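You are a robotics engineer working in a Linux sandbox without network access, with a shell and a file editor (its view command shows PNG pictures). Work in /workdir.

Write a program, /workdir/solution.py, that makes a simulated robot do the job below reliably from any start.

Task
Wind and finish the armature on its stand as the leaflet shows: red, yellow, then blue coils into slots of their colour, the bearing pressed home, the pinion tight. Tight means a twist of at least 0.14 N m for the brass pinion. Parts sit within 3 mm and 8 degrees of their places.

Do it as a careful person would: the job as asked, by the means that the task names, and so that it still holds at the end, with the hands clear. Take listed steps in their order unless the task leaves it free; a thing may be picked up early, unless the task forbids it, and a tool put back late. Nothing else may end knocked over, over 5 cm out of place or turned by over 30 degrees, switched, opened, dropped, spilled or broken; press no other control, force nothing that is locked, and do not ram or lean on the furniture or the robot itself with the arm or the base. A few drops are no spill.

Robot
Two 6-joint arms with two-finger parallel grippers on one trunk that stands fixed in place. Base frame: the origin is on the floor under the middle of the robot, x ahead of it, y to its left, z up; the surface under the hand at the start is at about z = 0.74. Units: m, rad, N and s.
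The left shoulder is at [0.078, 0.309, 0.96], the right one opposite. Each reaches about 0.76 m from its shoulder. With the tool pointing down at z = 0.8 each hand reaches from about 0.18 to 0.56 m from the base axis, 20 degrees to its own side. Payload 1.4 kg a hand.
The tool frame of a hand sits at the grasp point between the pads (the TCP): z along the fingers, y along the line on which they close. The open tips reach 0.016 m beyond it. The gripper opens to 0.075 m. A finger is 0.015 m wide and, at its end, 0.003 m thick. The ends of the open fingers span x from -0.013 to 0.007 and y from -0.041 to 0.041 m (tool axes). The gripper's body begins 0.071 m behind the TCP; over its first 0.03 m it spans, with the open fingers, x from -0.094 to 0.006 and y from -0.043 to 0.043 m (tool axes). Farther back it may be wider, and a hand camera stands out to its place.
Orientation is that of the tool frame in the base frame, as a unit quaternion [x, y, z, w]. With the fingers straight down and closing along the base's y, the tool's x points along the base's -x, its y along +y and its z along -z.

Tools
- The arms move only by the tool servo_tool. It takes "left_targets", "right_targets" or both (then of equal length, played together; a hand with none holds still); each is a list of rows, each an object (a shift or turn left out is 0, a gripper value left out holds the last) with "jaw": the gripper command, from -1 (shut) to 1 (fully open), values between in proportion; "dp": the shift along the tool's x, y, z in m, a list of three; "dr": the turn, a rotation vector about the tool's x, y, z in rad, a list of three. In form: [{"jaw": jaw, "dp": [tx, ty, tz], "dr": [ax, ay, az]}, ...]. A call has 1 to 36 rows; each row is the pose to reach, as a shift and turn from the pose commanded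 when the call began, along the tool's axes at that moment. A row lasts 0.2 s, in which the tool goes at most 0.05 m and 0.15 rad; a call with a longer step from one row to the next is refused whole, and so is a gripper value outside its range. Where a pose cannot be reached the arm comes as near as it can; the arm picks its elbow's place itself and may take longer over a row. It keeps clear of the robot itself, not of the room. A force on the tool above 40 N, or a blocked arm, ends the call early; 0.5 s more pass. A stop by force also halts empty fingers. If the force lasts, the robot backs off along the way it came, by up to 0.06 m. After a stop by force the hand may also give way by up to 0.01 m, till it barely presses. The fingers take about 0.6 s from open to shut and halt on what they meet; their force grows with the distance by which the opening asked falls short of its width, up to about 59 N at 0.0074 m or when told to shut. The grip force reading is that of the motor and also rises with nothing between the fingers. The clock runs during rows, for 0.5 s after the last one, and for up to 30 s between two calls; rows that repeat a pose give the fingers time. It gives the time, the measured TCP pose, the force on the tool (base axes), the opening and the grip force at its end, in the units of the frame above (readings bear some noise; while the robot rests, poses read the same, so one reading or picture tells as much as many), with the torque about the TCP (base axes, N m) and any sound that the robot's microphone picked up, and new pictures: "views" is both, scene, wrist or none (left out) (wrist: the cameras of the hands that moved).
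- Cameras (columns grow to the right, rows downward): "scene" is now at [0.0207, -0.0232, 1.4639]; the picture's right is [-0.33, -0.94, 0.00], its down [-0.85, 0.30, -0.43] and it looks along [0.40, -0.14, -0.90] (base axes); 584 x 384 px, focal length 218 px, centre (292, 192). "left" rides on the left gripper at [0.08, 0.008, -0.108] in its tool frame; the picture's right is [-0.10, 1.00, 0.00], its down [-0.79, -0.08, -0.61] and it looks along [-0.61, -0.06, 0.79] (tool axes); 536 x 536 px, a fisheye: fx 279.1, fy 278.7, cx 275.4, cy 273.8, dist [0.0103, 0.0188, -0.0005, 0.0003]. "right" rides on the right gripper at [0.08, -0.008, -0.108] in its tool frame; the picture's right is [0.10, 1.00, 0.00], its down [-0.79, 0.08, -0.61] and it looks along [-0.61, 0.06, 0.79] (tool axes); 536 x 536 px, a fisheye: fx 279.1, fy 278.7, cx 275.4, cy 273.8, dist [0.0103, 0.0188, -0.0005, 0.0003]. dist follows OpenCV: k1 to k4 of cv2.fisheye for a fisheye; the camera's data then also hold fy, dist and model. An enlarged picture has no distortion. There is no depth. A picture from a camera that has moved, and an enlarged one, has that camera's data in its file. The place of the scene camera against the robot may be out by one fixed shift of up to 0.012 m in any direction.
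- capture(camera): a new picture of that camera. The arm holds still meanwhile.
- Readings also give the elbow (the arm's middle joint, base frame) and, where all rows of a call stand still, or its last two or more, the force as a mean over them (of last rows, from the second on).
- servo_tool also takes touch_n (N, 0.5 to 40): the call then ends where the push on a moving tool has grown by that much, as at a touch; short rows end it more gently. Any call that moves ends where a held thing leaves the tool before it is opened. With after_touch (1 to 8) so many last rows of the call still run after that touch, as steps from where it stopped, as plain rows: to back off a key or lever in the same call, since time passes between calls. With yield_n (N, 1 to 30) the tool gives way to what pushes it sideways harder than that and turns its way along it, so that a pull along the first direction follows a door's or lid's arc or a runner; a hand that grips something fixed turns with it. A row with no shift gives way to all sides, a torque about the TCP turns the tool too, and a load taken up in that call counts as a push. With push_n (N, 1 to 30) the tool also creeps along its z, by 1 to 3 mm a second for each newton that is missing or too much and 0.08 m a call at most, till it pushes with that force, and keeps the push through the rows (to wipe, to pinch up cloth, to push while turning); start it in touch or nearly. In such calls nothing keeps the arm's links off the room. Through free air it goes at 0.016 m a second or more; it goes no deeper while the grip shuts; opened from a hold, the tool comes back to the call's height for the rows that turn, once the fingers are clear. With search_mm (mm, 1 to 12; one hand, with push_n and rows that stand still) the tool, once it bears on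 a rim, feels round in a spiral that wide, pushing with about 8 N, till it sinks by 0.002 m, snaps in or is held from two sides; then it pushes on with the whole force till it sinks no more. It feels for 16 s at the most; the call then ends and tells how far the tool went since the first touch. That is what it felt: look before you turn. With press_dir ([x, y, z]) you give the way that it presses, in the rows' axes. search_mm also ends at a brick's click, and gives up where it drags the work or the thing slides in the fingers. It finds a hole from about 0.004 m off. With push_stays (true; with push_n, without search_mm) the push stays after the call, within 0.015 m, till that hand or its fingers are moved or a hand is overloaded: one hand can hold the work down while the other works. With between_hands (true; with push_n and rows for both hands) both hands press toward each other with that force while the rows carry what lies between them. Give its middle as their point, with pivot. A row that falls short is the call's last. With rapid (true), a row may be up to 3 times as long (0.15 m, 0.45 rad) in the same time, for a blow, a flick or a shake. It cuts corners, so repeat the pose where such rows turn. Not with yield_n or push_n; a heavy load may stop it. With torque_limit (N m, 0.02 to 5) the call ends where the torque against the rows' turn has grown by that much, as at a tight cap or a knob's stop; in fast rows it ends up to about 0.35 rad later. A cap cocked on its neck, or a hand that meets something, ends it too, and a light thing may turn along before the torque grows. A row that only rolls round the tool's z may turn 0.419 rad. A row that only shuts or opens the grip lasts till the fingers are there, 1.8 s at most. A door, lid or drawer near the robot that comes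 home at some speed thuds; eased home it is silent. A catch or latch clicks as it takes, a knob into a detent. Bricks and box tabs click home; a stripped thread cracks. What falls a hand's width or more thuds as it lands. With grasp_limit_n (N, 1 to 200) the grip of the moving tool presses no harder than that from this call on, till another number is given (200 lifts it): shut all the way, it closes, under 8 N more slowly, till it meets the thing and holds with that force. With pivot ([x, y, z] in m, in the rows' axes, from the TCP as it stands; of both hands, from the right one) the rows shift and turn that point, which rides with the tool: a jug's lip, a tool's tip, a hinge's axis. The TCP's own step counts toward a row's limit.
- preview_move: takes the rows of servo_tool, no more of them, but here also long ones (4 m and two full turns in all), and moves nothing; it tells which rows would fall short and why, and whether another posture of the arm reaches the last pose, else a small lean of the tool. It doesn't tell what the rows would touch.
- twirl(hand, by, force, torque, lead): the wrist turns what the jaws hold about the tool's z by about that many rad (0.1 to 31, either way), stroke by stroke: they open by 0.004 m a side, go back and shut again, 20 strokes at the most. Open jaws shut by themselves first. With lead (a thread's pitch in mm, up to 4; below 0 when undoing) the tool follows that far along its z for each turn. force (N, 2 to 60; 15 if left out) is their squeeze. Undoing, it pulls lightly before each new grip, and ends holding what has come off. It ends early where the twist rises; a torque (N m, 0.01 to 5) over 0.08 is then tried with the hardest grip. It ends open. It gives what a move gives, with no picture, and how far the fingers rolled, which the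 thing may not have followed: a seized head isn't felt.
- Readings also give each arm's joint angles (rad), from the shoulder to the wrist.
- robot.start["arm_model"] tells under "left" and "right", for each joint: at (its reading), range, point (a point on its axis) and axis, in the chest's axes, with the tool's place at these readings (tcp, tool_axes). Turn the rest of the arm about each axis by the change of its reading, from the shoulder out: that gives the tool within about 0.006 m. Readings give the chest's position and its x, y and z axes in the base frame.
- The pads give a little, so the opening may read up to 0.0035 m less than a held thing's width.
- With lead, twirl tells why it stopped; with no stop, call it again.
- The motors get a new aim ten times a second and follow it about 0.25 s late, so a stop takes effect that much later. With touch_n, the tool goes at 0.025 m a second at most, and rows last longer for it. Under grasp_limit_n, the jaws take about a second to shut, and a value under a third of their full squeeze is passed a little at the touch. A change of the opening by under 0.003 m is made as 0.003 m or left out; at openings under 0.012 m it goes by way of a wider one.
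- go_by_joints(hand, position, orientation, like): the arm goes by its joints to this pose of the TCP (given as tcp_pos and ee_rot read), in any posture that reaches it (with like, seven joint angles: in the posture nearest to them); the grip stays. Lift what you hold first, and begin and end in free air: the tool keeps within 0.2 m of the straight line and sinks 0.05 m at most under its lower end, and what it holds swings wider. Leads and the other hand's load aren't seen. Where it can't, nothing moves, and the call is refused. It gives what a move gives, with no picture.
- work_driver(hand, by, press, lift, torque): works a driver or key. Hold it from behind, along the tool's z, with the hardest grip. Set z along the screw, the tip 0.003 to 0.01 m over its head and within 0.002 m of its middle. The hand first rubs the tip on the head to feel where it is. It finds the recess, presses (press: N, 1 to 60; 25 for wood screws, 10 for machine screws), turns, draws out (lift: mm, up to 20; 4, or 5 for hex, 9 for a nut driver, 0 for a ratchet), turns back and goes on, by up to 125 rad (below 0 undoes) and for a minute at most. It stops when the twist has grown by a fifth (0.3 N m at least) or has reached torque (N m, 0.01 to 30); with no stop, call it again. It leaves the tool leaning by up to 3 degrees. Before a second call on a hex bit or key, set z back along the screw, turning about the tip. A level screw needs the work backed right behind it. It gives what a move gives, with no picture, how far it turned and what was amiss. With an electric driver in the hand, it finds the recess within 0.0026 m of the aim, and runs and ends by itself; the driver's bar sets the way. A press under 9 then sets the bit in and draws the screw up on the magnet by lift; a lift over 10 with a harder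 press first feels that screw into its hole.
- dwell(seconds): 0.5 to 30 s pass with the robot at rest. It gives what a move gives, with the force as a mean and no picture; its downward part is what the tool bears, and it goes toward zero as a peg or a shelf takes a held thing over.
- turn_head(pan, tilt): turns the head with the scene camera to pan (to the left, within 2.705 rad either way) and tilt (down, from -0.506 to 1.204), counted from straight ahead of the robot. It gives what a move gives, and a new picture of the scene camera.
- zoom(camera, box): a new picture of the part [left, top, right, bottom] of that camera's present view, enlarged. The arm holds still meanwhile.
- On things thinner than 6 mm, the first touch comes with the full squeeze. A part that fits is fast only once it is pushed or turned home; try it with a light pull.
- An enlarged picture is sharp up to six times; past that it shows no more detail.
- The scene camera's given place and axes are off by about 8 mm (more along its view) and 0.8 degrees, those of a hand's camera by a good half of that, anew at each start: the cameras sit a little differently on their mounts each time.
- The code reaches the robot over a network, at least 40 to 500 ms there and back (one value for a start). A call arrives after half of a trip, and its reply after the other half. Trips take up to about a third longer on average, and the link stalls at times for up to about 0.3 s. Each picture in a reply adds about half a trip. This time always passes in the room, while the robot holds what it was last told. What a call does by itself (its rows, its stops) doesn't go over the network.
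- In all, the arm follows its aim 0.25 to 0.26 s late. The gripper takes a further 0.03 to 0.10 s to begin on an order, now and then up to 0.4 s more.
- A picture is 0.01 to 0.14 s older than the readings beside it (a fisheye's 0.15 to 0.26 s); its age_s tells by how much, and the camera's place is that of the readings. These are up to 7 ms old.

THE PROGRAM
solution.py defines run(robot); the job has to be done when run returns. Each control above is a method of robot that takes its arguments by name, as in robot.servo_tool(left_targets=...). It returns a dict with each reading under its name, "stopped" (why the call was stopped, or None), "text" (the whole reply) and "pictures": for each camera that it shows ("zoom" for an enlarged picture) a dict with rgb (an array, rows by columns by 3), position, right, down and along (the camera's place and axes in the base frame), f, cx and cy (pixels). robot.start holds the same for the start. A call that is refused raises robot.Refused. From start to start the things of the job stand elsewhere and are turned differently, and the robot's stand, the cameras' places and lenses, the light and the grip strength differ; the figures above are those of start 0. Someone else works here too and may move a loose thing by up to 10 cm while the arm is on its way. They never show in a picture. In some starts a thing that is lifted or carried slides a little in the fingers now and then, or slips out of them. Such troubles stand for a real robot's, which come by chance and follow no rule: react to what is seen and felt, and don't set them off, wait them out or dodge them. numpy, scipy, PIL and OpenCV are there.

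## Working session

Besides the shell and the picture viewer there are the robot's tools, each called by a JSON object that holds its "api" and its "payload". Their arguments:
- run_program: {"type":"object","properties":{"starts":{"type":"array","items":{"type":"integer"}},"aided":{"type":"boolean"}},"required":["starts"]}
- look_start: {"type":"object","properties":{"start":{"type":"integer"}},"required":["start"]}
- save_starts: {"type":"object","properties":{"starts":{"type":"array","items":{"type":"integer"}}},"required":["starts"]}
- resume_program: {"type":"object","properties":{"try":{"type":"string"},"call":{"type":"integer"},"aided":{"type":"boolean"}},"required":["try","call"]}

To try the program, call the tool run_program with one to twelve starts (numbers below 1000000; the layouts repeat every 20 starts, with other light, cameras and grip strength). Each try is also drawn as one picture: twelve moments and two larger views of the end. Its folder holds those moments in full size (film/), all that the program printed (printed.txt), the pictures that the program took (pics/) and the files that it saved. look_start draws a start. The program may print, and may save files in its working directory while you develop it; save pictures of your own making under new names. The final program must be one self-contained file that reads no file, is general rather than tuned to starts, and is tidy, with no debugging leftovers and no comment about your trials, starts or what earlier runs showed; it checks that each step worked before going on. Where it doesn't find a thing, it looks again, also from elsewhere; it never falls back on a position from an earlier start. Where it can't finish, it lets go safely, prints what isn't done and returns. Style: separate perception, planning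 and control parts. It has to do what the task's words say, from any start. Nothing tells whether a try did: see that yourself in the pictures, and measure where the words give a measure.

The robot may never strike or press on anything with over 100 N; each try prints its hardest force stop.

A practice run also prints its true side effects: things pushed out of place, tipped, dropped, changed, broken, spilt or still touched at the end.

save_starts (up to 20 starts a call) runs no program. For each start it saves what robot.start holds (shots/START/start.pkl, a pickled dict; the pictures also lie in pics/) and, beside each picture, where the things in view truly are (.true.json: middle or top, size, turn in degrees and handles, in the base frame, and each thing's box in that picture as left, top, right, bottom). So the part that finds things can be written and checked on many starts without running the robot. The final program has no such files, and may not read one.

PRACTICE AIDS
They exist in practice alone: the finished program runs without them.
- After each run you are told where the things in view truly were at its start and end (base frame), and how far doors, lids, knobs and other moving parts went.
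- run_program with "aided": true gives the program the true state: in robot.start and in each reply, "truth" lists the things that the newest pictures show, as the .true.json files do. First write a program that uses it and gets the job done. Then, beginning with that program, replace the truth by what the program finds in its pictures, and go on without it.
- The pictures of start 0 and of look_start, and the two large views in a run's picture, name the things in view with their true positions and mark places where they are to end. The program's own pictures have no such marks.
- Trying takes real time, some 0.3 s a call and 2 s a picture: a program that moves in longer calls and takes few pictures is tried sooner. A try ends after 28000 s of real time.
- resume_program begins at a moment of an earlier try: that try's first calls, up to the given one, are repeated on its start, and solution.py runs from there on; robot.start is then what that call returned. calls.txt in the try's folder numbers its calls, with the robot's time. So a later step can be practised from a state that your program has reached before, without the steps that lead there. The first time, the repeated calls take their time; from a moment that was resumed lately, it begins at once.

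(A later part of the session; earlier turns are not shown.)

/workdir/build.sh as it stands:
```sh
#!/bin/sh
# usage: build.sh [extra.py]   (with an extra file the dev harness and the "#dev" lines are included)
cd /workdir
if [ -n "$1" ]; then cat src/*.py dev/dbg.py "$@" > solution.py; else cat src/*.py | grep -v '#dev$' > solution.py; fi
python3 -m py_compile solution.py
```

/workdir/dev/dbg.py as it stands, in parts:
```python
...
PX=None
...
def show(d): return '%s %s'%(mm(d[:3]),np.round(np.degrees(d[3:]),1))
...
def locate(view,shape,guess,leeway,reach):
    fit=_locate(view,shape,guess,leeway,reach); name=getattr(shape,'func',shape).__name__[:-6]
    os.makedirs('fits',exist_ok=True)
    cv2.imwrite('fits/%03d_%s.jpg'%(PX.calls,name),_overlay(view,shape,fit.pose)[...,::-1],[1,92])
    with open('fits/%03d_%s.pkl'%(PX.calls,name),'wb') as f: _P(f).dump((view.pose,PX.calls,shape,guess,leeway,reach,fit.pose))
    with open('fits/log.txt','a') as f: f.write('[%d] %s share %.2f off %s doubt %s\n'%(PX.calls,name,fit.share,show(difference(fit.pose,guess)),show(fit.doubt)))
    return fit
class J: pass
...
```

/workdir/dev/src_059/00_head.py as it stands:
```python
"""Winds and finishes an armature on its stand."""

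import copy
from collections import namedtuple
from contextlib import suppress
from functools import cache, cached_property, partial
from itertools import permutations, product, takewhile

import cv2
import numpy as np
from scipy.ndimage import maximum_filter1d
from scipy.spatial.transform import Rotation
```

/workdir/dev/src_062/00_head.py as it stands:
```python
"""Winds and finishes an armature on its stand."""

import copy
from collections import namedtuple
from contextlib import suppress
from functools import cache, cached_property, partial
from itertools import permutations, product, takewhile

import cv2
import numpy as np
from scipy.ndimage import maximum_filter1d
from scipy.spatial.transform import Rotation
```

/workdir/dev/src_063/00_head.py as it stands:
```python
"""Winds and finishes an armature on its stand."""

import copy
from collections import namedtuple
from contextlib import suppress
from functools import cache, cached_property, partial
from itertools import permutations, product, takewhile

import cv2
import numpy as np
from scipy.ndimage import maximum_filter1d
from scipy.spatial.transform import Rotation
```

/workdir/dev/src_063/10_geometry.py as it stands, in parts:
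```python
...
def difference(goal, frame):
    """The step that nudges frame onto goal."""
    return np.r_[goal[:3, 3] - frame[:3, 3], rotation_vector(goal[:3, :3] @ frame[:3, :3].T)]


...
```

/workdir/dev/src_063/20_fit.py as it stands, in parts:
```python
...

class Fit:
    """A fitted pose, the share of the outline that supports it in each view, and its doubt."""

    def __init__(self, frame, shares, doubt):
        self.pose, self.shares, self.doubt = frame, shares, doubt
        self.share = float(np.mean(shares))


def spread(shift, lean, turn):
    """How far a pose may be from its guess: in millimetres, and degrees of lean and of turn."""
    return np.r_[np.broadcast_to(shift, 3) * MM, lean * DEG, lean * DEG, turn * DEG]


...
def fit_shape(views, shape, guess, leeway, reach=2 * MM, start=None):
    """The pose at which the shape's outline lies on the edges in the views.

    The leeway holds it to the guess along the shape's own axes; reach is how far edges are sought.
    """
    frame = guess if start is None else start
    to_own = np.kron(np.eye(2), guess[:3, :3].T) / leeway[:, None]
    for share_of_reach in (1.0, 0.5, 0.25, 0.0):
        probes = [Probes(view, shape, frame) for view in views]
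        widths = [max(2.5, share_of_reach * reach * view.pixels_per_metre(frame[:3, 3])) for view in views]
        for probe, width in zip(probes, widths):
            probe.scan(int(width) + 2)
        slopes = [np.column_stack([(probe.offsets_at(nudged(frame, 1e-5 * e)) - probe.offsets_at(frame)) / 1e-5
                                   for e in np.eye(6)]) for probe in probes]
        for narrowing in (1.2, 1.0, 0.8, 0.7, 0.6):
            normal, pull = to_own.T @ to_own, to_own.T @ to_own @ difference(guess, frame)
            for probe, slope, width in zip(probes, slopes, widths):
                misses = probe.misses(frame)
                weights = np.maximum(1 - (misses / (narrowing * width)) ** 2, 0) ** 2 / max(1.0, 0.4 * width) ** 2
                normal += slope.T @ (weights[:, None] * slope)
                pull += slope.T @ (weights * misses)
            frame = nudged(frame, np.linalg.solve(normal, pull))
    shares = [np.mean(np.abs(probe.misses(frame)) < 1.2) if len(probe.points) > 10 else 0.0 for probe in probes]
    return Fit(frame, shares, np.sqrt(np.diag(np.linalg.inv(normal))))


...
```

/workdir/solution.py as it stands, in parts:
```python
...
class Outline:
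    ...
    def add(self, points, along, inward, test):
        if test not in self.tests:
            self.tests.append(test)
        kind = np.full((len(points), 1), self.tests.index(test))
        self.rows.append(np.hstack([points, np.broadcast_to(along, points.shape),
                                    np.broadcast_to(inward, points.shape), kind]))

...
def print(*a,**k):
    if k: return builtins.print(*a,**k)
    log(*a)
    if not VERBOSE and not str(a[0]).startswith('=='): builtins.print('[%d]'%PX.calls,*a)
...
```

```bash
cd /workdir && cat src/30_shapes.py
```

```text
# ======================================================================================
# Perception: the shapes of the things (millimetres, each in its own frame, z up)
# ======================================================================================

is_red = colour(0, 11, 0.45)
is_yellow = colour(50, 9, 0.55)
is_blue = colour(222, 14, 0.45)
is_stand_blue = colour(203, 22, 0.17, 0.75)
is_copper = colour(20, 10, 0.45)
is_wire = colour(18, 8, 0.5)
is_wood = colour(32, 9, 0.27, 0.68)
is_teal = colour(168, 13, 0.35)
is_green = colour(148, 18, 0.2, darkest=8)
is_brass = colour(41, 8, 0.45)
is_cream = colour(50, 18, 0.13, 0.48)
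COIL_COLOURS = {"red": is_red, "yellow": is_yellow, "blue": is_blue}

LIGHTER, DARKER, MUCH_DARKER = brighter(1.15), brighter(0.87), brighter(0.72)
EDGE_OF = {tint: border_of(tint) for tint in (is_red, is_yellow, is_blue, is_stand_blue, is_wood,
                                              is_teal, is_green, is_brass, is_cream)}
HOLE_IN = {tint: between(tint, 0.7) for tint in (is_red, is_yellow, is_blue, is_wood)}
BOSS_FOOT, BOSS_RIM = brighter(0.9, is_stand_blue), brighter(1.15, is_stand_blue)


def on_stand(inner, outer):
    return ~is_stand_blue(inner) & is_stand_blue(outer)


def copper_edge(inner, outer):
    other = (outer[..., 1] < inner[..., 1] - 0.13) | (np.abs(wrap(outer[..., 0] - inner[..., 0], 360.0)) > 13)
    return is_copper(inner) & other


def any_edge(inner, outer):
    return (np.abs(inner[..., 2] - outer[..., 2]) > 0.08 * outer[..., 2]) | (outer[..., 1] > inner[..., 1] + 0.15)


def fingers_shape(opening, eye):
    """Both fingers at this opening, in the tool's frame."""
    outline, half = Outline(eye), opening / MM / 2
    for side in (-1, 1):
        outer = [(6, side * (half + y), z) for y, z in ((2.94, 14.5), (7.66, -12), (11.78, -22), (16.77, -34))]
        inner = [(x, side * (half + y), z) for x, y, z in ((-4, -0.2, 13), (-15.4, 0.2, 5), (-24.2, 0.7, -5), (-41.9, 1.8, -27))]
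        for corners, inward in ((outer, -side * Y), (inner, side * Y)):
            for start, end in zip(corners, corners[1:]):
                outline.line(start, end, inward, MUCH_DARKER)
        outline.line((5.5, side * (half + 0.9), 16), (5.5, side * (half + 2.1), 16), -Z, MUCH_DARKER, 0.3)
    return outline


def stand_shape(eye):
    """Origin on the bench under the socket; the socket's slot runs along y."""
    outline = Outline(eye)
    outline.silhouette(np.vstack([rectangle(50 - dx, 60 - dy, z) for dx, dy, z in (
        (0, 2.5, 0), (2.5, 0, 0), (0, 2.5, 6.9), (2.5, 0, 6.9), (1.8, 1.8, 10.6))]), EDGE_OF[is_stand_blue], 150)
    for corner in rectangle(38, 48):
        outline.silhouette(corner + rings((4.2, 10.6), (4.2, 13.2), (3.6, 13.8), count=6)[:, [1, 0, 2]], on_stand, 18)
    outline.hide(20, 0, 40)
    outline.circle(20.1, 10.6, BOSS_FOOT, (0, 1), side=1)
    outline.circle(20.1, 32.1, BOSS_RIM, side=1)
    outline.silhouette(np.vstack([rectangle(10.5 - cut, 14.9 - cut, z) for cut, z in ((0, 32.3), (0, 39.7), (2.5, 42.2))]),
                       on_stand, 50)
    return outline


SLOTS = [(rotation((75 + 30 * k) * DEG * Z), list(COIL_COLOURS)[k // 2 % 3]) for k in range(12)]


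def add_stripes(outline):
    for axes, name in SLOTS:
        edge, (out, side, _) = EDGE_OF[COIL_COLOURS[name]], axes.T
        if out @ (outline.eye - 30 * out) > 0.3 * norm(outline.eye[:2]):
            outline.line(axes @ (30, -1.7, -26.3), axes @ (30, 1.7, -26.3), Z, edge, 1)
            for sign in (-1, 1):
                outline.line(axes @ (30, sign * 2.53, -2), axes @ (30, sign * 2.53, -25.3), -sign * side, edge, 2)


def core_shape(eye, heads=0.0):
    """Origin on the axis at the slots' tops; the cross pin and the red slots lie along y. Coils stand out by heads."""
    outline = Outline(eye)
    steepness = outline.eye[2] / norm(outline.eye)
    for axes, name in SLOTS:
        tint, (out, side, _) = COIL_COLOURS[name], axes.T
        if steepness > 0.25:
            outline.line(axes @ (16.84, -3.5, 0), axes @ (16.84, 3.5, 0), out, EDGE_OF[tint], 1.3)
            for sign in (-1, 1):
                outline.line(axes @ (19.8, sign * 4.83, 0), axes @ (28, sign * 4.83, 0), -sign * side, EDGE_OF[tint], 1.3)
        if steepness > 0.5:
            outline.loop((rectangle(3.78, 2.37, -1.14) + 23 * X) @ axes.T, HOLE_IN[tint], 1.5, 0.15)
    add_stripes(outline)
    outline.hide(7, 0, 70)
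    if heads:
        outline.hide(20, -2, heads - 3)
    return outline


SHAFT_TOP = 66.6


def armature_shape(rings_on, eye):
    """The wound core's stripes and shaft, less what rings (radius, bottom, top) on it or over it hide."""
    outline = Outline(eye)
    add_stripes(outline)
    outline.flanks(5.58, 30, 45.5, any_edge, 1)
    outline.flanks(3.97, 48.5, 55.5, any_edge, 0.7)
    for radius, height in ((7.07, 27.83), (5.58, 28.43), (5.58, 46.06), (4.7, 46.88), (3.97, 47.08)):
        outline.circle(radius, height, any_edge, (0, 1), side=1, count=40)
    outline.circle(3.38, SHAFT_TOP, any_edge, count=24)
    for ring in rings_on:
        outline.hide(*ring)
    return outline


COIL_HEIGHTS = {"red": 45.0, "yellow": 53.0, "blue": 61.0}
LEG, COIL_WIDTH = 22.22, 50.4 * MM


def bar_section(middle, wide, half_wide, half_thick, rounding, thick=Y):
    angles = (np.arange(16) + 0.5) * np.pi / 8
    u = np.sign(np.cos(angles)) * (half_wide - rounding) + rounding * np.cos(angles)
    v = np.sign(np.sin(angles)) * (half_thick - rounding) + rounding * np.sin(angles)
    return np.asarray(middle, float) + np.outer(u, wide) + np.outer(v, thick)


def coil_shape(name, low, eye):
    """Origin between the legs' ends, the head bowed toward y; the legs show from low upward."""
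    outline = Outline(eye)
    head, edge = COIL_HEIGHTS[name] - 3.38, EDGE_OF[COIL_COLOURS[name]]
    for side in (-1, 1):
        wide, leg = radial((90 - 75 * side) * DEG), side * LEG * X
        bars = [bar_section(leg + height * Z, wide, 2.99, 1.78, 0.9, np.cross(Z, wide)) for height in (max(low, 3.9), head - 7.05)]
        for angle, bow in ((30, 0), (60, 0.26), (90, 1.64)):
            out = side * np.cos(angle * DEG) * X + np.sin(angle * DEG) * Z
            bars.append(bar_section((side * (LEG - 7.05), bow, head - 7.05) + 7.05 * out, out, 2.99, 1.78, 0.9))
        bars.append(bar_section((side * 10.9, 2.96, head), Z, 2.99, 1.78, 0.9))
        if not low:
            bars.insert(0, bar_section(leg + 0.3 * Z, wide, 1.5, 0.7, 0.5, np.cross(Z, wide)))
            outline.line(leg - 0.4 * Z - 0.9 * wide, leg - 0.4 * Z + 0.9 * wide, Z, copper_edge, 0.3)
        outline.sweep(bars, copper_edge)
    sleeve = [bar_section((10.07 * t, 4.4 - t * t, head), Z, 3.38, 1.94, 0) for t in np.linspace(-1, 1, 5)]
    outline.sweep(sleeve, edge, 1.2)
    for side, corners in ((-1, sleeve[0][::4]), (1, sleeve[-1][::4])):
        sight = unit(outline.eye - corners.mean(0))
        for start, end in zip(corners, np.roll(corners, -1, 0)):
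            if unit((start + end) / 2 - corners.mean(0)) @ sight > 0.3 and abs(sight[0]) < 0.6:
                outline.line(0.85 * start + 0.15 * end, 0.15 * start + 0.85 * end, -side * X, edge, 1.0)
    return outline


RACK_PLACES = 42.0 * (np.arange(6) - 2.5)
RACK_FLOOR, RACK_TOP = 6.0, 22.05


def rack_shape(empty, eye):
    """Origin on the bench under its middle, long along y; the holes of the empty places show."""
    outline = Outline(eye)
    outline.silhouette(np.vstack([rectangle(35.9, 125.7, z) for z in (0, RACK_TOP)]), EDGE_OF[is_wood], 260)
    for place, y in enumerate(RACK_PLACES):
        for x in (-LEG, LEG):
            corners = rectangle(4.5, 3.31, RACK_TOP) + (x, y, 0)
            if place in empty:
                outline.loop(corners, HOLE_IN[is_wood], 0.7, 0.08)
            else:
                outline.line(corners[0], corners[3], -X, HOLE_IN[is_wood], 1.2)
                outline.line(corners[1], corners[2], X, HOLE_IN[is_wood], 1.2)
    return outline


def tube(radius, height, cut=0.3):
    return rings((radius - cut, 0), (radius, cut), (radius, height - cut), (radius - cut, height))


def band_shape(eye):
    outline = Outline(eye)
    outline.silhouette(tube(29.65, 11.2), EDGE_OF[is_cream], 100)
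    outline.circle(27.04, 11.2, EDGE_OF[is_cream], (1, 0), side=1)
    outline.circle(29.31, 10.99, LIGHTER, side=1)
    outline.circle(27.04, 10.99, LIGHTER, (1, 0), side=-1)
    return outline


def collar_shape(eye):
    outline = Outline(eye)
    outline.silhouette(tube(10.59, 7.67), EDGE_OF[is_teal])
    outline.circle(10.55, 7.51, LIGHTER, side=1)
    outline.circle(5.82, 7.46, DARKER)
    return outline


def fan_shape(eye):
    outline = Outline(eye)
    outline.circle(26.84, 0, EDGE_OF[is_green], (-1, 1), side=1, count=160)
    outline.flanks(26.84, 0, 6.19, EDGE_OF[is_green], 1)
    outline.circle(10.05, 9.44, LIGHTER, count=40)
    outline.circle(5.91, 9.24, DARKER, count=40)
    return outline


def bearing_shape(eye):
    outline = Outline(eye)
    outline.circle(9.21, 8.25, MUCH_DARKER, side=1)
    outline.circle(8.78, 6.76, MUCH_DARKER, side=-1)
    outline.circle(6.1, 7.58, MUCH_DARKER, (1, 0), side=-1, count=40)
    outline.circle(6.39, 6.79, MUCH_DARKER, (1, 0), side=1, count=40)
    outline.circle(4.35, 7.61, DARKER, count=30)
    outline.silhouette(tube(10.99, 8.27, 0.55), any_edge, 50)
    return outline


def pinion_shape(eye):
    outline, top = Outline(eye), 17.56 * Z
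    outline.circle(4.36, top[2], any_edge, count=40)
    for out in radial(np.arange(14) * np.pi / 7):
        across, nearness = np.cross(Z, out), out @ unit(outline.eye * (1, 1, 0))
        edge = EDGE_OF[is_brass] if nearness < -0.3 else any_edge
        for side in (-1, 1):
            outline.line(10.77 * out + 1.53 * side * across + top, 12.76 * out + 0.87 * side * across + top, -side * across, edge, 0.8)
        tip = np.array([13.06 * out - 0.53 * across, 13.06 * out + 0.53 * across])
        outline.line(*(tip + top), -out, edge, 0.5)
        if nearness > 0.6:
            outline.line(*(tip + 4.41 * Z), Z, EDGE_OF[is_brass], 0.5)
    return outline


def on_shaft(shape, eye):
    """A ring's shape, less what the shaft through it hides."""
    outline = shape(eye)
    if shape is not pinion_shape:
        outline.hide(4.4, 0, 40)
    return outline
```

```bash
cd /workdir && cat > dev/unused.py <<'E'
import ast,re,sys,collections
s=open('/workdir/solution.py').read(); t=ast.parse(s)
loads=collections.Counter(); defs=set(); attrs=set()
for n in ast.walk(t):
    if isinstance(n,ast.Name):
        if isinstance(n.ctx,ast.Load): loads[n.id]+=1
        else: defs.add(n.id)
    elif isinstance(n,ast.Attribute):
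        if isinstance(n.ctx,ast.Load): loads[n.attr]+=1
        else: attrs.add(n.attr)
    elif isinstance(n,(ast.FunctionDef,ast.ClassDef)): defs.add(n.name)
    elif isinstance(n,ast.alias): defs.add(n.asname or n.name)
print('unused',sorted(d for d in defs|attrs if not loads[d]))
import builtins
args={a.arg for n in ast.walk(t) if isinstance(n,ast.arguments) for a in n.args+n.kwonlyargs+[x for x in (n.vararg,n.kwarg) if x]}|{n.name for n in ast.walk(t) if isinstance(n,ast.ExceptHandler)}
print('undefined',sorted({n.id for n in ast.walk(t) if isinstance(n,ast.Name) and isinstance(n.ctx,ast.Load)}-defs-args-set(dir(builtins))))
for f in ast.walk(t):
    if isinstance(f,ast.FunctionDef):
        used={n.id for n in ast.walk(f) if isinstance(n,ast.Name) and isinstance(n.ctx,ast.Load)}
        st={n.id for n in ast.walk(f) if isinstance(n,ast.Name) and isinstance(n.ctx,ast.Store)}|{a.arg for a in f.args.args}
        u=st-used-{'_','self'}
        if u: print(f.name,u)
print('lines',s.count('\n'),'longest',sorted(map(len,s.split('\n')))[-5:], 'over 130:',sum(len(l)>130 for l in s.split('\n')))
E
./build.sh && python3 dev/unused.py
```

```text
unused ['_', 'permutations']
undefined []
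sight {'hidden'}
lines 2258 longest [137, 139, 141, 141, 141] over 130: 18
```

```bash
cd /workdir && grep -n "\.shares\|\.doubt\|Fit(" src/*.py | cut -c1-140; python3 - <<'E'
def sub(path,old,new):
    s=open(path).read(); assert s.count(old)==1,(path,old,s.count(old)); open(path,'w').write(s.replace(old,new))
def between(path,a,b,new):
    s=open(path).read(); i=s.index(a); j=s.index(b,i); open(path,'w').write(s[:i]+new+s[j:])
sub('src/00_head.py','permutations, ','')
between('src/20_fit.py','class Fit:','def spread','''Fit = namedtuple("Fit", "pose share")


''')
sub('src/20_fit.py','return Fit(frame, shares, np.sqrt(np.diag(np.linalg.inv(normal))))','return Fit(frame, float(np.mean(shares)))')
sub('src/20_fit.py','"""The pose at which the shape\'s outline lies on the edges in the views.','"""The pose at which the shape\'s outline lies on the edges in the views, and the share of it that does.')
sub('dev/dbg.py'," doubt %s\\n'%(PX.calls,name,fit.share,show(difference(fit.pose,guess)),show(fit.doubt))","\\n'%(PX.calls,name,fit.share,show(difference(fit.pose,guess)))")
E
./build.sh && python3 dev/unused.py
```

```text
src/20_fit.py:251:        self.pose, self.shares, self.doubt = frame, shares, doubt
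src/20_fit.py:292:    return Fit(frame, shares, np.sqrt(np.diag(np.linalg.inv(normal))))
src/60_arm.py:36:        self.errors, self.doubt = np.zeros(9), np.diag(self.READING_ERRORS ** 2)
src/60_arm.py:57:        gain = self.doubt @ slope.T @ np.linalg.inv(slope @ self.doubt @ slope.T + np.diag(self.SIGHTING_ERRORS ** 2))
src/60_arm.py:59:        self.doubt = self.doubt - gain @ slope @ self.doubt
unused ['_']
undefined []
sight {'hidden'}
lines 2253 longest [137, 139, 141, 141, 141] over 130: 18
```

{"api": "run_program", "payload": {"starts": [85,86,87,88,89,90,91,92,93,94,95,96]}}

```text
start 85: the program ran to its end; ended at 1078 s after 626 calls; force stops 0; side effects: none; picture: runs/065_start85/film.png
truly, at the start (base frame, m): unwound core middle [0.53, -0.26, 0.828], turned -70.0 degrees; red sleeved coil middle [0.495, 0.038, 0.768], turned 0.0 degrees; red sleeved coil middle [0.495, 0.08, 0.768], turned 0.0 degrees; yellow sleeved coil middle [0.495, 0.122, 0.772], turned 0.0 degrees; yellow sleeved coil middle [0.495, 0.164, 0.772], turned 0.0 degrees; blue sleeved coil middle [0.495, 0.206, 0.776], turned 0.0 degrees; blue sleeved coil middle [0.495, 0.248, 0.776], turned 0.0 degrees; binding band middle [0.515, -0.349, 0.746], turned -82.0 degrees; shaft collar middle [0.564, -0.095, 0.744], turned -79.0 degrees; cooling fan middle [0.346, -0.284, 0.745], turned -125.0 degrees; ball bearing middle [0.494, -0.441, 0.744], turned -101.0 degrees; brass pinion middle [0.637, -0.397, 0.749], turned -63.0 degrees
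truly, at the end (base frame, m): unwound core middle [0.454, -0.1, 0.833], turned -92.0 degrees; red sleeved coil middle [0.463, -0.1, 0.834], turned -92.0 degrees; red sleeved coil middle [0.446, -0.099, 0.834], turned 88.0 degrees; yellow sleeved coil middle [0.459, -0.093, 0.838], turned -32.0 degrees; yellow sleeved coil middle [0.45, -0.107, 0.838], turned 148.0 degrees; blue sleeved coil middle [0.45, -0.093, 0.842], turned 28.0 degrees; binding band middle [0.455, -0.099, 0.852], turned -57.0 degrees; shaft collar middle [0.454, -0.1, 0.879], turned -123.0 degrees; cooling fan middle [0.453, -0.1, 0.887], turned -105.0 degrees; ball bearing middle [0.454, -0.1, 0.897], turned -63.0 degrees; brass pinion middle [0.454, -0.1, 0.91], turned -30.0 degrees
trying again: the band is not seen where it should be

start 86: the program ran to its end; ended at 1105 s after 621 calls; force stops 0; side effects: none; picture: runs/065_start86/film.png
truly, at the start (base frame, m): unwound core middle [0.53, -0.26, 0.828], turned -70.0 degrees; red sleeved coil middle [0.495, 0.038, 0.768], turned 0.0 degrees; red sleeved coil middle [0.495, 0.08, 0.768], turned 0.0 degrees; yellow sleeved coil middle [0.495, 0.122, 0.772], turned 0.0 degrees; yellow sleeved coil middle [0.495, 0.164, 0.772], turned 0.0 degrees; blue sleeved coil middle [0.495, 0.206, 0.776], turned 0.0 degrees; blue sleeved coil middle [0.495, 0.248, 0.776], turned 0.0 degrees; binding band middle [0.599, -0.396, 0.746], turned -108.0 degrees; shaft collar middle [0.41, -0.208, 0.744], turned -62.0 degrees; cooling fan middle [0.422, -0.284, 0.745], turned -93.0 degrees; ball bearing middle [0.487, -0.417, 0.744], turned -91.0 degrees; brass pinion middle [0.427, -0.394, 0.749], turned -96.0 degrees
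truly, at the end (base frame, m): unwound core middle [0.455, -0.1, 0.833], turned -92.0 degrees; red sleeved coil middle [0.463, -0.101, 0.834], turned -92.0 degrees; red sleeved coil middle [0.447, -0.1, 0.834], turned 88.0 degrees; yellow sleeved coil middle [0.46, -0.093, 0.838], turned -32.0 degrees; yellow sleeved coil middle [0.451, -0.107, 0.838], turned 147.0 degrees; blue sleeved coil middle [0.452, -0.092, 0.842], turned 28.0 degrees; binding band middle [0.456, -0.099, 0.852], turned -72.0 degrees; shaft collar middle [0.456, -0.1, 0.879], turned -52.0 degrees; cooling fan middle [0.456, -0.1, 0.887], turned -69.0 degrees; ball bearing middle [0.456, -0.1, 0.897], turned -51.0 degrees; brass pinion middle [0.456, -0.1, 0.91], turned -56.0 degrees

start 87: the program ran to its end; ended at 1017 s after 572 calls; force stops 0; side effects: none; picture: runs/065_start87/film.png
truly, at the start (base frame, m): unwound core middle [0.53, -0.26, 0.828], turned -70.0 degrees; red sleeved coil middle [0.495, 0.038, 0.768], turned 0.0 degrees; red sleeved coil middle [0.495, 0.08, 0.768], turned 0.0 degrees; yellow sleeved coil middle [0.495, 0.122, 0.772], turned 0.0 degrees; yellow sleeved coil middle [0.495, 0.164, 0.772], turned 0.0 degrees; blue sleeved coil middle [0.495, 0.206, 0.776], turned 0.0 degrees; blue sleeved coil middle [0.495, 0.248, 0.776], turned 0.0 degrees; binding band middle [0.532, -0.362, 0.746], turned -102.0 degrees; shaft collar middle [0.539, -0.086, 0.744], turned -115.0 degrees; cooling fan middle [0.407, -0.36, 0.745], turned -97.0 degrees; ball bearing middle [0.353, -0.274, 0.744], turned -58.0 degrees; brass pinion middle [0.543, -0.446, 0.749], turned -125.0 degrees
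truly, at the end (base frame, m): unwound core middle [0.455, -0.1, 0.833], turned -92.0 degrees; red sleeved coil middle [0.463, -0.101, 0.834], turned -92.0 degrees; red sleeved coil middle [0.447, -0.1, 0.834], turned 88.0 degrees; yellow sleeved coil middle [0.459, -0.093, 0.838], turned -32.0 degrees; yellow sleeved coil middle [0.451, -0.107, 0.838], turned 148.0 degrees; blue sleeved coil middle [0.451, -0.092, 0.842], turned 28.0 degrees; blue sleeved coil middle [0.459, -0.107, 0.842], turned -152.0 degrees; binding band middle [0.456, -0.1, 0.852], turned -70.0 degrees; shaft collar middle [0.455, -0.1, 0.879], turned -128.0 degrees; cooling fan middle [0.455, -0.1, 0.887], turned -62.0 degrees; ball bearing middle [0.455, -0.1, 0.897], turned -38.0 degrees; brass pinion middle [0.455, -0.1, 0.91], turned -83.0 degrees

start 88: the program ran to its end; ended at 972 s after 531 calls; force stops 0; side effects: none; picture: runs/065_start88/film.png
truly, at the start (base frame, m): unwound core middle [0.53, -0.26, 0.828], turned -70.0 degrees; red sleeved coil middle [0.495, 0.038, 0.768], turned 0.0 degrees; red sleeved coil middle [0.495, 0.08, 0.768], turned 0.0 degrees; yellow sleeved coil middle [0.495, 0.122, 0.772], turned 0.0 degrees; yellow sleeved coil middle [0.495, 0.164, 0.772], turned 0.0 degrees; blue sleeved coil middle [0.495, 0.206, 0.776], turned 0.0 degrees; blue sleeved coil middle [0.495, 0.248, 0.776], turned 0.0 degrees; binding band middle [0.553, -0.417, 0.746], turned -102.0 degrees; shaft collar middle [0.425, -0.26, 0.744], turned -102.0 degrees; cooling fan middle [0.466, -0.359, 0.745], turned -99.0 degrees; ball bearing middle [0.399, -0.395, 0.744], turned -106.0 degrees; brass pinion middle [0.39, -0.478, 0.749],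 turned -79.0 degrees
truly, at the end (base frame, m): unwound core middle [0.455, -0.1, 0.833], turned -92.0 degrees; red sleeved coil middle [0.446, -0.099, 0.834], turned 88.0 degrees; red sleeved coil middle [0.463, -0.1, 0.834], turned -92.0 degrees; yellow sleeved coil middle [0.459, -0.093, 0.838], turned -32.0 degrees; yellow sleeved coil middle [0.45, -0.107, 0.838], turned 147.0 degrees; blue sleeved coil middle [0.459, -0.107, 0.842], turned -153.0 degrees; binding band middle [0.455, -0.099, 0.852], turned -63.0 degrees; shaft collar middle [0.454, -0.099, 0.879], turned -83.0 degrees; cooling fan middle [0.455, -0.1, 0.887], turned -65.0 degrees; ball bearing middle [0.454, -0.1, 0.897], turned -64.0 degrees; brass pinion middle [0.454, -0.099, 0.91], turned -27.0 degrees
trying again: the band is not seen where it should be

start 89: the program ran to its end; ended at 1286 s after 627 calls; force stops 0; side effects: none; picture: runs/065_start89/film.png
truly, at the start (base frame, m): unwound core middle [0.53, -0.26, 0.828], turned -70.0 degrees; red sleeved coil middle [0.495, 0.038, 0.768], turned 0.0 degrees; red sleeved coil middle [0.495, 0.08, 0.768], turned 0.0 degrees; yellow sleeved coil middle [0.495, 0.122, 0.772], turned 0.0 degrees; yellow sleeved coil middle [0.495, 0.164, 0.772], turned 0.0 degrees; blue sleeved coil middle [0.495, 0.206, 0.776], turned 0.0 degrees; blue sleeved coil middle [0.495, 0.248, 0.776], turned 0.0 degrees; binding band middle [0.503, -0.37, 0.746], turned -67.0 degrees; shaft collar middle [0.326, -0.098, 0.744], turned -69.0 degrees; cooling fan middle [0.369, -0.202, 0.745], turned -83.0 degrees; ball bearing middle [0.363, -0.336, 0.744], turned -124.0 degrees; brass pinion middle [0.432, -0.417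, 0.749], turned -91.0 degrees; leaflet middle [0.729, -0.167, 0.873], turned -92.0 degrees
truly, at the end (base frame, m): unwound core middle [0.455, -0.1, 0.833], turned -92.0 degrees; red sleeved coil middle [0.463, -0.101, 0.834], turned -92.0 degrees; red sleeved coil middle [0.447, -0.1, 0.834], turned 88.0 degrees; yellow sleeved coil middle [0.459, -0.093, 0.838], turned -33.0 degrees; yellow sleeved coil middle [0.451, -0.107, 0.838], turned 147.0 degrees; blue sleeved coil middle [0.459, -0.107, 0.842], turned -152.0 degrees; binding band middle [0.454, -0.1, 0.852], turned -32.0 degrees; shaft collar middle [0.455, -0.1, 0.879], turned -74.0 degrees; cooling fan middle [0.456, -0.1, 0.887], turned -77.0 degrees; ball bearing middle [0.455, -0.1, 0.897], turned -94.0 degrees; brass pinion middle [0.455, -0.1, 0.91], turned -47.0 degrees
trying again: the collar is not seen where it should be

start 90: the program ran to its end; ended at 1155 s after 553 calls; force stops 0; side effects: none; picture: runs/065_start90/film.png
truly, at the start (base frame, m): unwound core middle [0.53, -0.26, 0.828], turned -70.0 degrees; red sleeved coil middle [0.495, 0.038, 0.768], turned 0.0 degrees; red sleeved coil middle [0.495, 0.08, 0.768], turned 0.0 degrees; yellow sleeved coil middle [0.495, 0.122, 0.772], turned 0.0 degrees; yellow sleeved coil middle [0.495, 0.164, 0.772], turned 0.0 degrees; blue sleeved coil middle [0.495, 0.206, 0.776], turned 0.0 degrees; blue sleeved coil middle [0.495, 0.248, 0.776], turned 0.0 degrees; binding band middle [0.58, -0.379, 0.746], turned -107.0 degrees; shaft collar middle [0.339, -0.178, 0.744], turned -84.0 degrees; cooling fan middle [0.345, -0.312, 0.745], turned -93.0 degrees; ball bearing middle [0.451, -0.388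, 0.744], turned -116.0 degrees; brass pinion middle [0.459, -0.444, 0.749], turned -66.0 degrees
truly, at the end (base frame, m): unwound core middle [0.455, -0.1, 0.832], turned -92.0 degrees; red sleeved coil middle [0.447, -0.1, 0.834], turned 88.0 degrees; red sleeved coil middle [0.463, -0.101, 0.834], turned -92.0 degrees; yellow sleeved coil middle [0.459, -0.093, 0.838], turned -32.0 degrees; yellow sleeved coil middle [0.451, -0.108, 0.838], turned 148.0 degrees; blue sleeved coil middle [0.459, -0.108, 0.842], turned -152.0 degrees; binding band middle [0.455, -0.1, 0.852], turned -70.0 degrees; shaft collar middle [0.455, -0.1, 0.879], turned -82.0 degrees; cooling fan middle [0.455, -0.1, 0.887], turned -65.0 degrees; ball bearing middle [0.455, -0.1, 0.897], turned -79.0 degrees; brass pinion middle [0.455, -0.1, 0.91], turned -19.0 degrees

start 91: the program ran to its end; ended at 1018 s after 555 calls; force stops 0; side effects: none; picture: runs/065_start91/film.png
truly, at the start (base frame, m): unwound core middle [0.53, -0.26, 0.828], turned -70.0 degrees; red sleeved coil middle [0.495, 0.038, 0.768], turned 0.0 degrees; red sleeved coil middle [0.495, 0.08, 0.768], turned 0.0 degrees; yellow sleeved coil middle [0.495, 0.122, 0.772], turned 0.0 degrees; yellow sleeved coil middle [0.495, 0.164, 0.772], turned 0.0 degrees; blue sleeved coil middle [0.495, 0.206, 0.776], turned 0.0 degrees; blue sleeved coil middle [0.495, 0.248, 0.776], turned 0.0 degrees; binding band middle [0.574, -0.359, 0.746], turned -66.0 degrees; shaft collar middle [0.449, -0.243, 0.744], turned -119.0 degrees; cooling fan middle [0.381, -0.338, 0.745], turned -123.0 degrees; ball bearing middle [0.368, -0.421, 0.744], turned -119.0 degrees; brass pinion middle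 [0.549, -0.46, 0.749], turned -84.0 degrees
truly, at the end (base frame, m): unwound core middle [0.455, -0.1, 0.833], turned -92.0 degrees; red sleeved coil middle [0.463, -0.101, 0.834], turned -92.0 degrees; red sleeved coil middle [0.447, -0.099, 0.834], turned 88.0 degrees; yellow sleeved coil middle [0.46, -0.093, 0.838], turned -32.0 degrees; yellow sleeved coil middle [0.451, -0.107, 0.838], turned 148.0 degrees; blue sleeved coil middle [0.451, -0.093, 0.842], turned 27.0 degrees; binding band middle [0.456, -0.1, 0.852], turned -34.0 degrees; shaft collar middle [0.456, -0.1, 0.879], turned -103.0 degrees; cooling fan middle [0.456, -0.1, 0.887], turned -92.0 degrees; ball bearing middle [0.455, -0.1, 0.897], turned -71.0 degrees; brass pinion middle [0.456, -0.1, 0.91], turned -36.0 degrees

start 92: the program ran to its end; ended at 1080 s after 593 calls; force stops 0; side effects: none; picture: runs/065_start92/film.png
truly, at the start (base frame, m): unwound core middle [0.53, -0.26, 0.828], turned -70.0 degrees; red sleeved coil middle [0.495, 0.038, 0.768], turned 0.0 degrees; red sleeved coil middle [0.495, 0.08, 0.768], turned 0.0 degrees; yellow sleeved coil middle [0.495, 0.122, 0.772], turned 0.0 degrees; yellow sleeved coil middle [0.495, 0.164, 0.772], turned 0.0 degrees; blue sleeved coil middle [0.495, 0.206, 0.776], turned 0.0 degrees; blue sleeved coil middle [0.495, 0.248, 0.776], turned 0.0 degrees; binding band middle [0.516, -0.43, 0.746], turned -85.0 degrees; shaft collar middle [0.553, -0.149, 0.744], turned -63.0 degrees; cooling fan middle [0.374, -0.207, 0.745], turned -99.0 degrees; ball bearing middle [0.447, -0.406, 0.744], turned -114.0 degrees; brass pinion middle [0.597, -0.431, 0.749], turned -122.0 degrees
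truly, at the end (base frame, m): unwound core middle [0.455, -0.1, 0.833], turned -92.0 degrees; red sleeved coil middle [0.446, -0.1, 0.834], turned 88.0 degrees; red sleeved coil middle [0.463, -0.1, 0.834], turned -93.0 degrees; yellow sleeved coil middle [0.459, -0.093, 0.838], turned -32.0 degrees; yellow sleeved coil middle [0.451, -0.108, 0.838], turned 147.0 degrees; blue sleeved coil middle [0.451, -0.093, 0.842], turned 28.0 degrees; binding band middle [0.456, -0.1, 0.852], turned -45.0 degrees; shaft collar middle [0.455, -0.1, 0.879], turned -58.0 degrees; cooling fan middle [0.455, -0.1, 0.887], turned -86.0 degrees; ball bearing middle [0.454, -0.1, 0.897], turned -76.0 degrees; brass pinion middle [0.454, -0.1, 0.91], turned -84.0 degrees

start 93: the program ran to its end; ended at 1064 s after 558 calls; force stops 0; side effects: none; picture: runs/065_start93/film.png
truly, at the start (base frame, m): unwound core middle [0.53, -0.26, 0.828], turned -70.0 degrees; red sleeved coil middle [0.495, 0.038, 0.768], turned 0.0 degrees; red sleeved coil middle [0.495, 0.08, 0.768], turned 0.0 degrees; yellow sleeved coil middle [0.495, 0.122, 0.772], turned 0.0 degrees; yellow sleeved coil middle [0.495, 0.164, 0.772], turned 0.0 degrees; blue sleeved coil middle [0.495, 0.206, 0.776], turned 0.0 degrees; blue sleeved coil middle [0.495, 0.248, 0.776], turned 0.0 degrees; binding band middle [0.427, -0.281, 0.746], turned -76.0 degrees; shaft collar middle [0.566, -0.095, 0.744], turned -121.0 degrees; cooling fan middle [0.344, -0.271, 0.745], turned -98.0 degrees; ball bearing middle [0.342, -0.33, 0.744], turned -109.0 degrees; brass pinion middle [0.524, -0.485, 0.749], turned -59.0 degrees; leaflet middle [0.746, -0.139, 0.873], turned -103.0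 degrees
truly, at the end (base frame, m): unwound core middle [0.454, -0.1, 0.833], turned -92.0 degrees; red sleeved coil middle [0.446, -0.1, 0.834], turned 88.0 degrees; red sleeved coil middle [0.462, -0.1, 0.834], turned -92.0 degrees; yellow sleeved coil middle [0.458, -0.093, 0.838], turned -33.0 degrees; yellow sleeved coil middle [0.45, -0.107, 0.838], turned 147.0 degrees; blue sleeved coil middle [0.45, -0.092, 0.842], turned 28.0 degrees; binding band middle [0.455, -0.099, 0.852], turned -54.0 degrees; shaft collar middle [0.453, -0.1, 0.879], turned -133.0 degrees; cooling fan middle [0.453, -0.1, 0.887], turned -67.0 degrees; ball bearing middle [0.453, -0.1, 0.897], turned -80.0 degrees; brass pinion middle [0.453, -0.1, 0.91], turned -141.0 degrees

start 94: the program ran to its end; ended at 1000 s after 553 calls; force stops 0; side effects: none; picture: runs/065_start94/film.png
truly, at the start (base frame, m): unwound core middle [0.53, -0.26, 0.828], turned -70.0 degrees; red sleeved coil middle [0.495, 0.038, 0.768], turned 0.0 degrees; red sleeved coil middle [0.495, 0.08, 0.768], turned 0.0 degrees; yellow sleeved coil middle [0.495, 0.122, 0.772], turned 0.0 degrees; yellow sleeved coil middle [0.495, 0.164, 0.772], turned 0.0 degrees; blue sleeved coil middle [0.495, 0.206, 0.776], turned 0.0 degrees; blue sleeved coil middle [0.495, 0.248, 0.776], turned 0.0 degrees; binding band middle [0.593, -0.359, 0.746], turned -102.0 degrees; shaft collar middle [0.363, -0.149, 0.744], turned -115.0 degrees; cooling fan middle [0.436, -0.306, 0.745], turned -73.0 degrees; ball bearing middle [0.483, -0.426, 0.744], turned -80.0 degrees; brass pinion middle [0.409, -0.406, 0.749], turned -129.0 degrees
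truly, at the end (base frame, m): unwound core middle [0.455, -0.1, 0.832], turned -92.0 degrees; red sleeved coil middle [0.463, -0.101, 0.834], turned -92.0 degrees; red sleeved coil middle [0.447, -0.1, 0.834], turned 88.0 degrees; yellow sleeved coil middle [0.46, -0.093, 0.838], turned -32.0 degrees; yellow sleeved coil middle [0.451, -0.107, 0.838], turned 147.0 degrees; blue sleeved coil middle [0.451, -0.093, 0.842], turned 28.0 degrees; blue sleeved coil middle [0.459, -0.108, 0.842], turned -152.0 degrees; binding band middle [0.456, -0.1, 0.852], turned -72.0 degrees; shaft collar middle [0.455, -0.1, 0.879], turned -118.0 degrees; cooling fan middle [0.455, -0.101, 0.887], turned -49.0 degrees; ball bearing middle [0.455, -0.1, 0.897], turned -39.0 degrees; brass pinion middle [0.455, -0.1, 0.91], turned -89.0 degrees

start 95: the program ran to its end; ended at 1304 s after 604 calls; force stops 0; side effects: none; picture: runs/065_start95/film.png
truly, at the start (base frame, m): unwound core middle [0.53, -0.26, 0.828], turned -70.0 degrees; red sleeved coil middle [0.495, 0.038, 0.768], turned 0.0 degrees; red sleeved coil middle [0.495, 0.08, 0.768], turned 0.0 degrees; yellow sleeved coil middle [0.495, 0.122, 0.772], turned 0.0 degrees; yellow sleeved coil middle [0.495, 0.164, 0.772], turned 0.0 degrees; blue sleeved coil middle [0.495, 0.206, 0.776], turned 0.0 degrees; blue sleeved coil middle [0.495, 0.248, 0.776], turned 0.0 degrees; binding band middle [0.548, -0.35, 0.746], turned -78.0 degrees; shaft collar middle [0.565, -0.102, 0.744], turned -111.0 degrees; cooling fan middle [0.457, -0.36, 0.745], turned -130.0 degrees; ball bearing middle [0.339, -0.413, 0.744], turned -106.0 degrees; brass pinion middle [0.518, -0.46, 0.749],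 turned -73.0 degrees; leaflet middle [0.732, -0.183, 0.873], turned -81.0 degrees
truly, at the end (base frame, m): unwound core middle [0.455, -0.1, 0.833], turned -92.0 degrees; red sleeved coil middle [0.446, -0.099, 0.834], turned 88.0 degrees; red sleeved coil middle [0.463, -0.1, 0.834], turned -93.0 degrees; yellow sleeved coil middle [0.459, -0.093, 0.838], turned -32.0 degrees; yellow sleeved coil middle [0.45, -0.107, 0.838], turned 148.0 degrees; binding band middle [0.455, -0.099, 0.852], turned -49.0 degrees; shaft collar middle [0.454, -0.1, 0.879], turned -127.0 degrees; cooling fan middle [0.454, -0.1, 0.887], turned -95.0 degrees; ball bearing middle [0.454, -0.1, 0.897], turned -62.0 degrees; brass pinion middle [0.454, -0.1, 0.91], turned -31.0 degrees

start 96: the program ran to its end; ended at 1244 s after 653 calls; force stops 0; side effects: none; picture: runs/065_start96/film.png
truly, at the start (base frame, m): unwound core middle [0.53, -0.26, 0.828], turned -70.0 degrees; red sleeved coil middle [0.495, 0.038, 0.768], turned 0.0 degrees; red sleeved coil middle [0.495, 0.08, 0.768], turned 0.0 degrees; yellow sleeved coil middle [0.495, 0.122, 0.772], turned 0.0 degrees; yellow sleeved coil middle [0.495, 0.164, 0.772], turned 0.0 degrees; blue sleeved coil middle [0.495, 0.206, 0.776], turned 0.0 degrees; blue sleeved coil middle [0.495, 0.248, 0.776], turned 0.0 degrees; binding band middle [0.466, -0.391, 0.746], turned -114.0 degrees; shaft collar middle [0.304, -0.098, 0.744], turned -90.0 degrees; cooling fan middle [0.453, -0.28, 0.745], turned -94.0 degrees; ball bearing middle [0.378, -0.274, 0.744], turned -100.0 degrees; brass pinion middle [0.389, -0.401, 0.749], turned -57.0 degrees
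truly, at the end (base frame, m): unwound core middle [0.455, -0.1, 0.833], turned -92.0 degrees; red sleeved coil middle [0.446, -0.099, 0.834], turned 88.0 degrees; red sleeved coil middle [0.463, -0.1, 0.834], turned -92.0 degrees; yellow sleeved coil middle [0.459, -0.092, 0.838], turned -32.0 degrees; yellow sleeved coil middle [0.45, -0.107, 0.838], turned 148.0 degrees; blue sleeved coil middle [0.451, -0.092, 0.842], turned 28.0 degrees; blue sleeved coil middle [0.459, -0.107, 0.842], turned -152.0 degrees; binding band middle [0.456, -0.099, 0.852], turned -76.0 degrees; shaft collar middle [0.455, -0.099, 0.879], turned -105.0 degrees; cooling fan middle [0.454, -0.099, 0.887], turned -71.0 degrees; ball bearing middle [0.454, -0.099, 0.897], turned -79.0 degrees; brass pinion middle [0.454, -0.099, 0.91], turned -136.0 degrees
trying again: the pinion is not seen where it should be
trying again: stopped in row 9 (right hand): the held thing left the tool; the commanded pose is now the measured one
```

View /workdir/runs/065_start96/film.png

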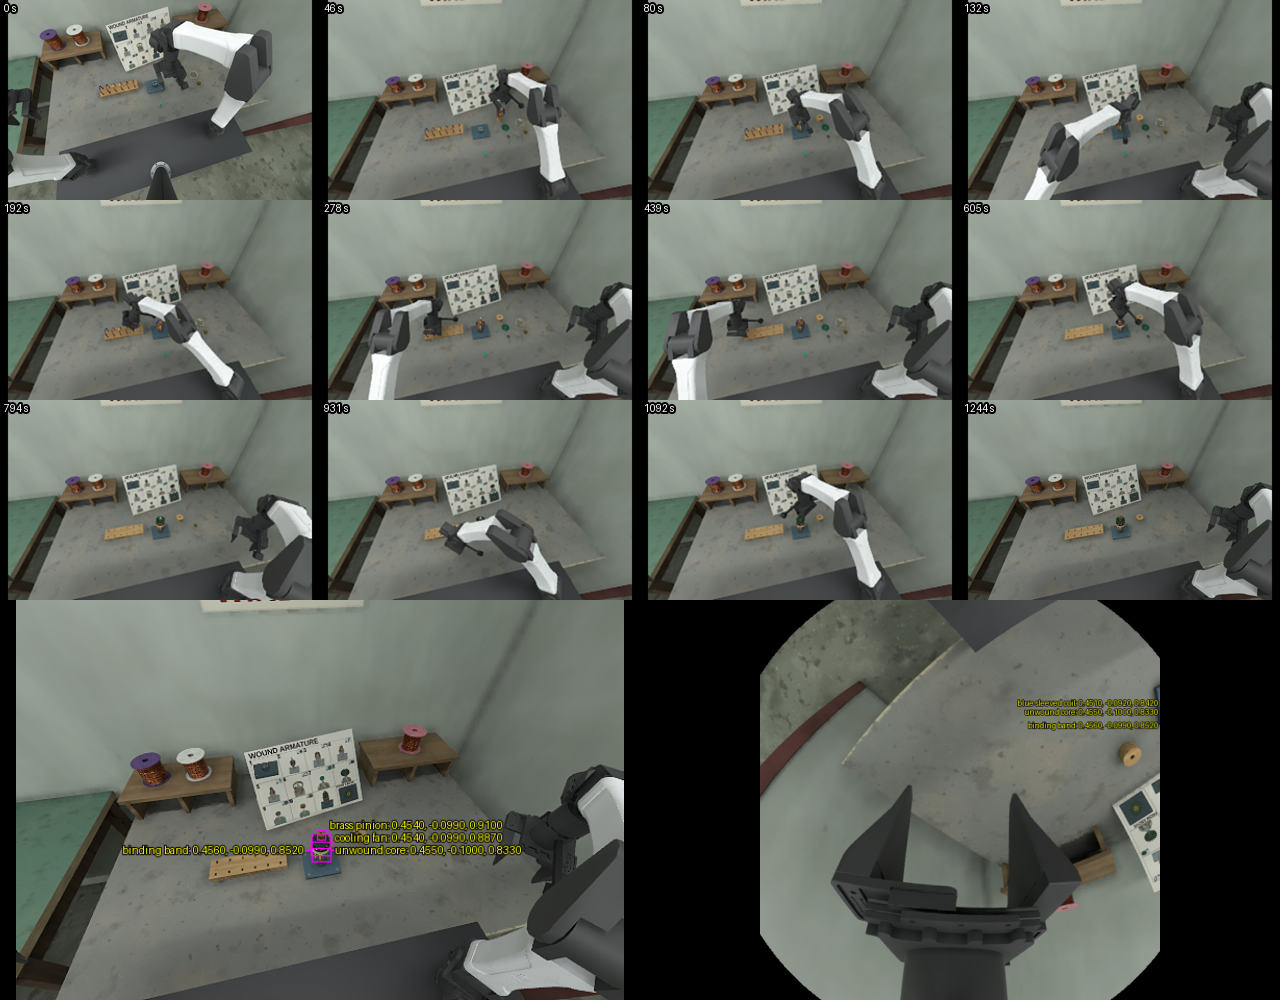

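```bash
cd /workdir; cp solution.py dev/solution_065.py; cp -r src dev/src_065; ls runs/065_start96 runs/065_start96/film; grep -c . runs/065_start96/calls.txt; tail -12 runs/065_start96/calls.txt | cut -c1-200; df -h /workdir | tail -1; du -sh runs
```

```text
runs/065_start96:
calls.txt
film
film.png
pics
printed.txt
solution.py

runs/065_start96/film:
00_0s.png
01_46s.png
02_80s.png
03_132s.png
04_192s.png
05_278s.png
06_439s.png
07_605s.png
08_794s.png
09_931s.png
10_1092s.png
11_1244s.png
653
642 1221.3 s servo_tool
643 1222.2 s servo_tool
644 1223.2 s servo_tool
645 1224.4 s servo_tool
646 1224.5 s zoom
647 1224.7 s zoom
648 1228.9 s servo_tool
649 1229.9 s servo_tool
650 1231.3 s servo_tool
651 1234.9 s servo_tool
652 1242.8 s servo_tool
653 1244.2 s servo_tool
/dev/vda        252G   17G   65G  21% /
16G	runs
```

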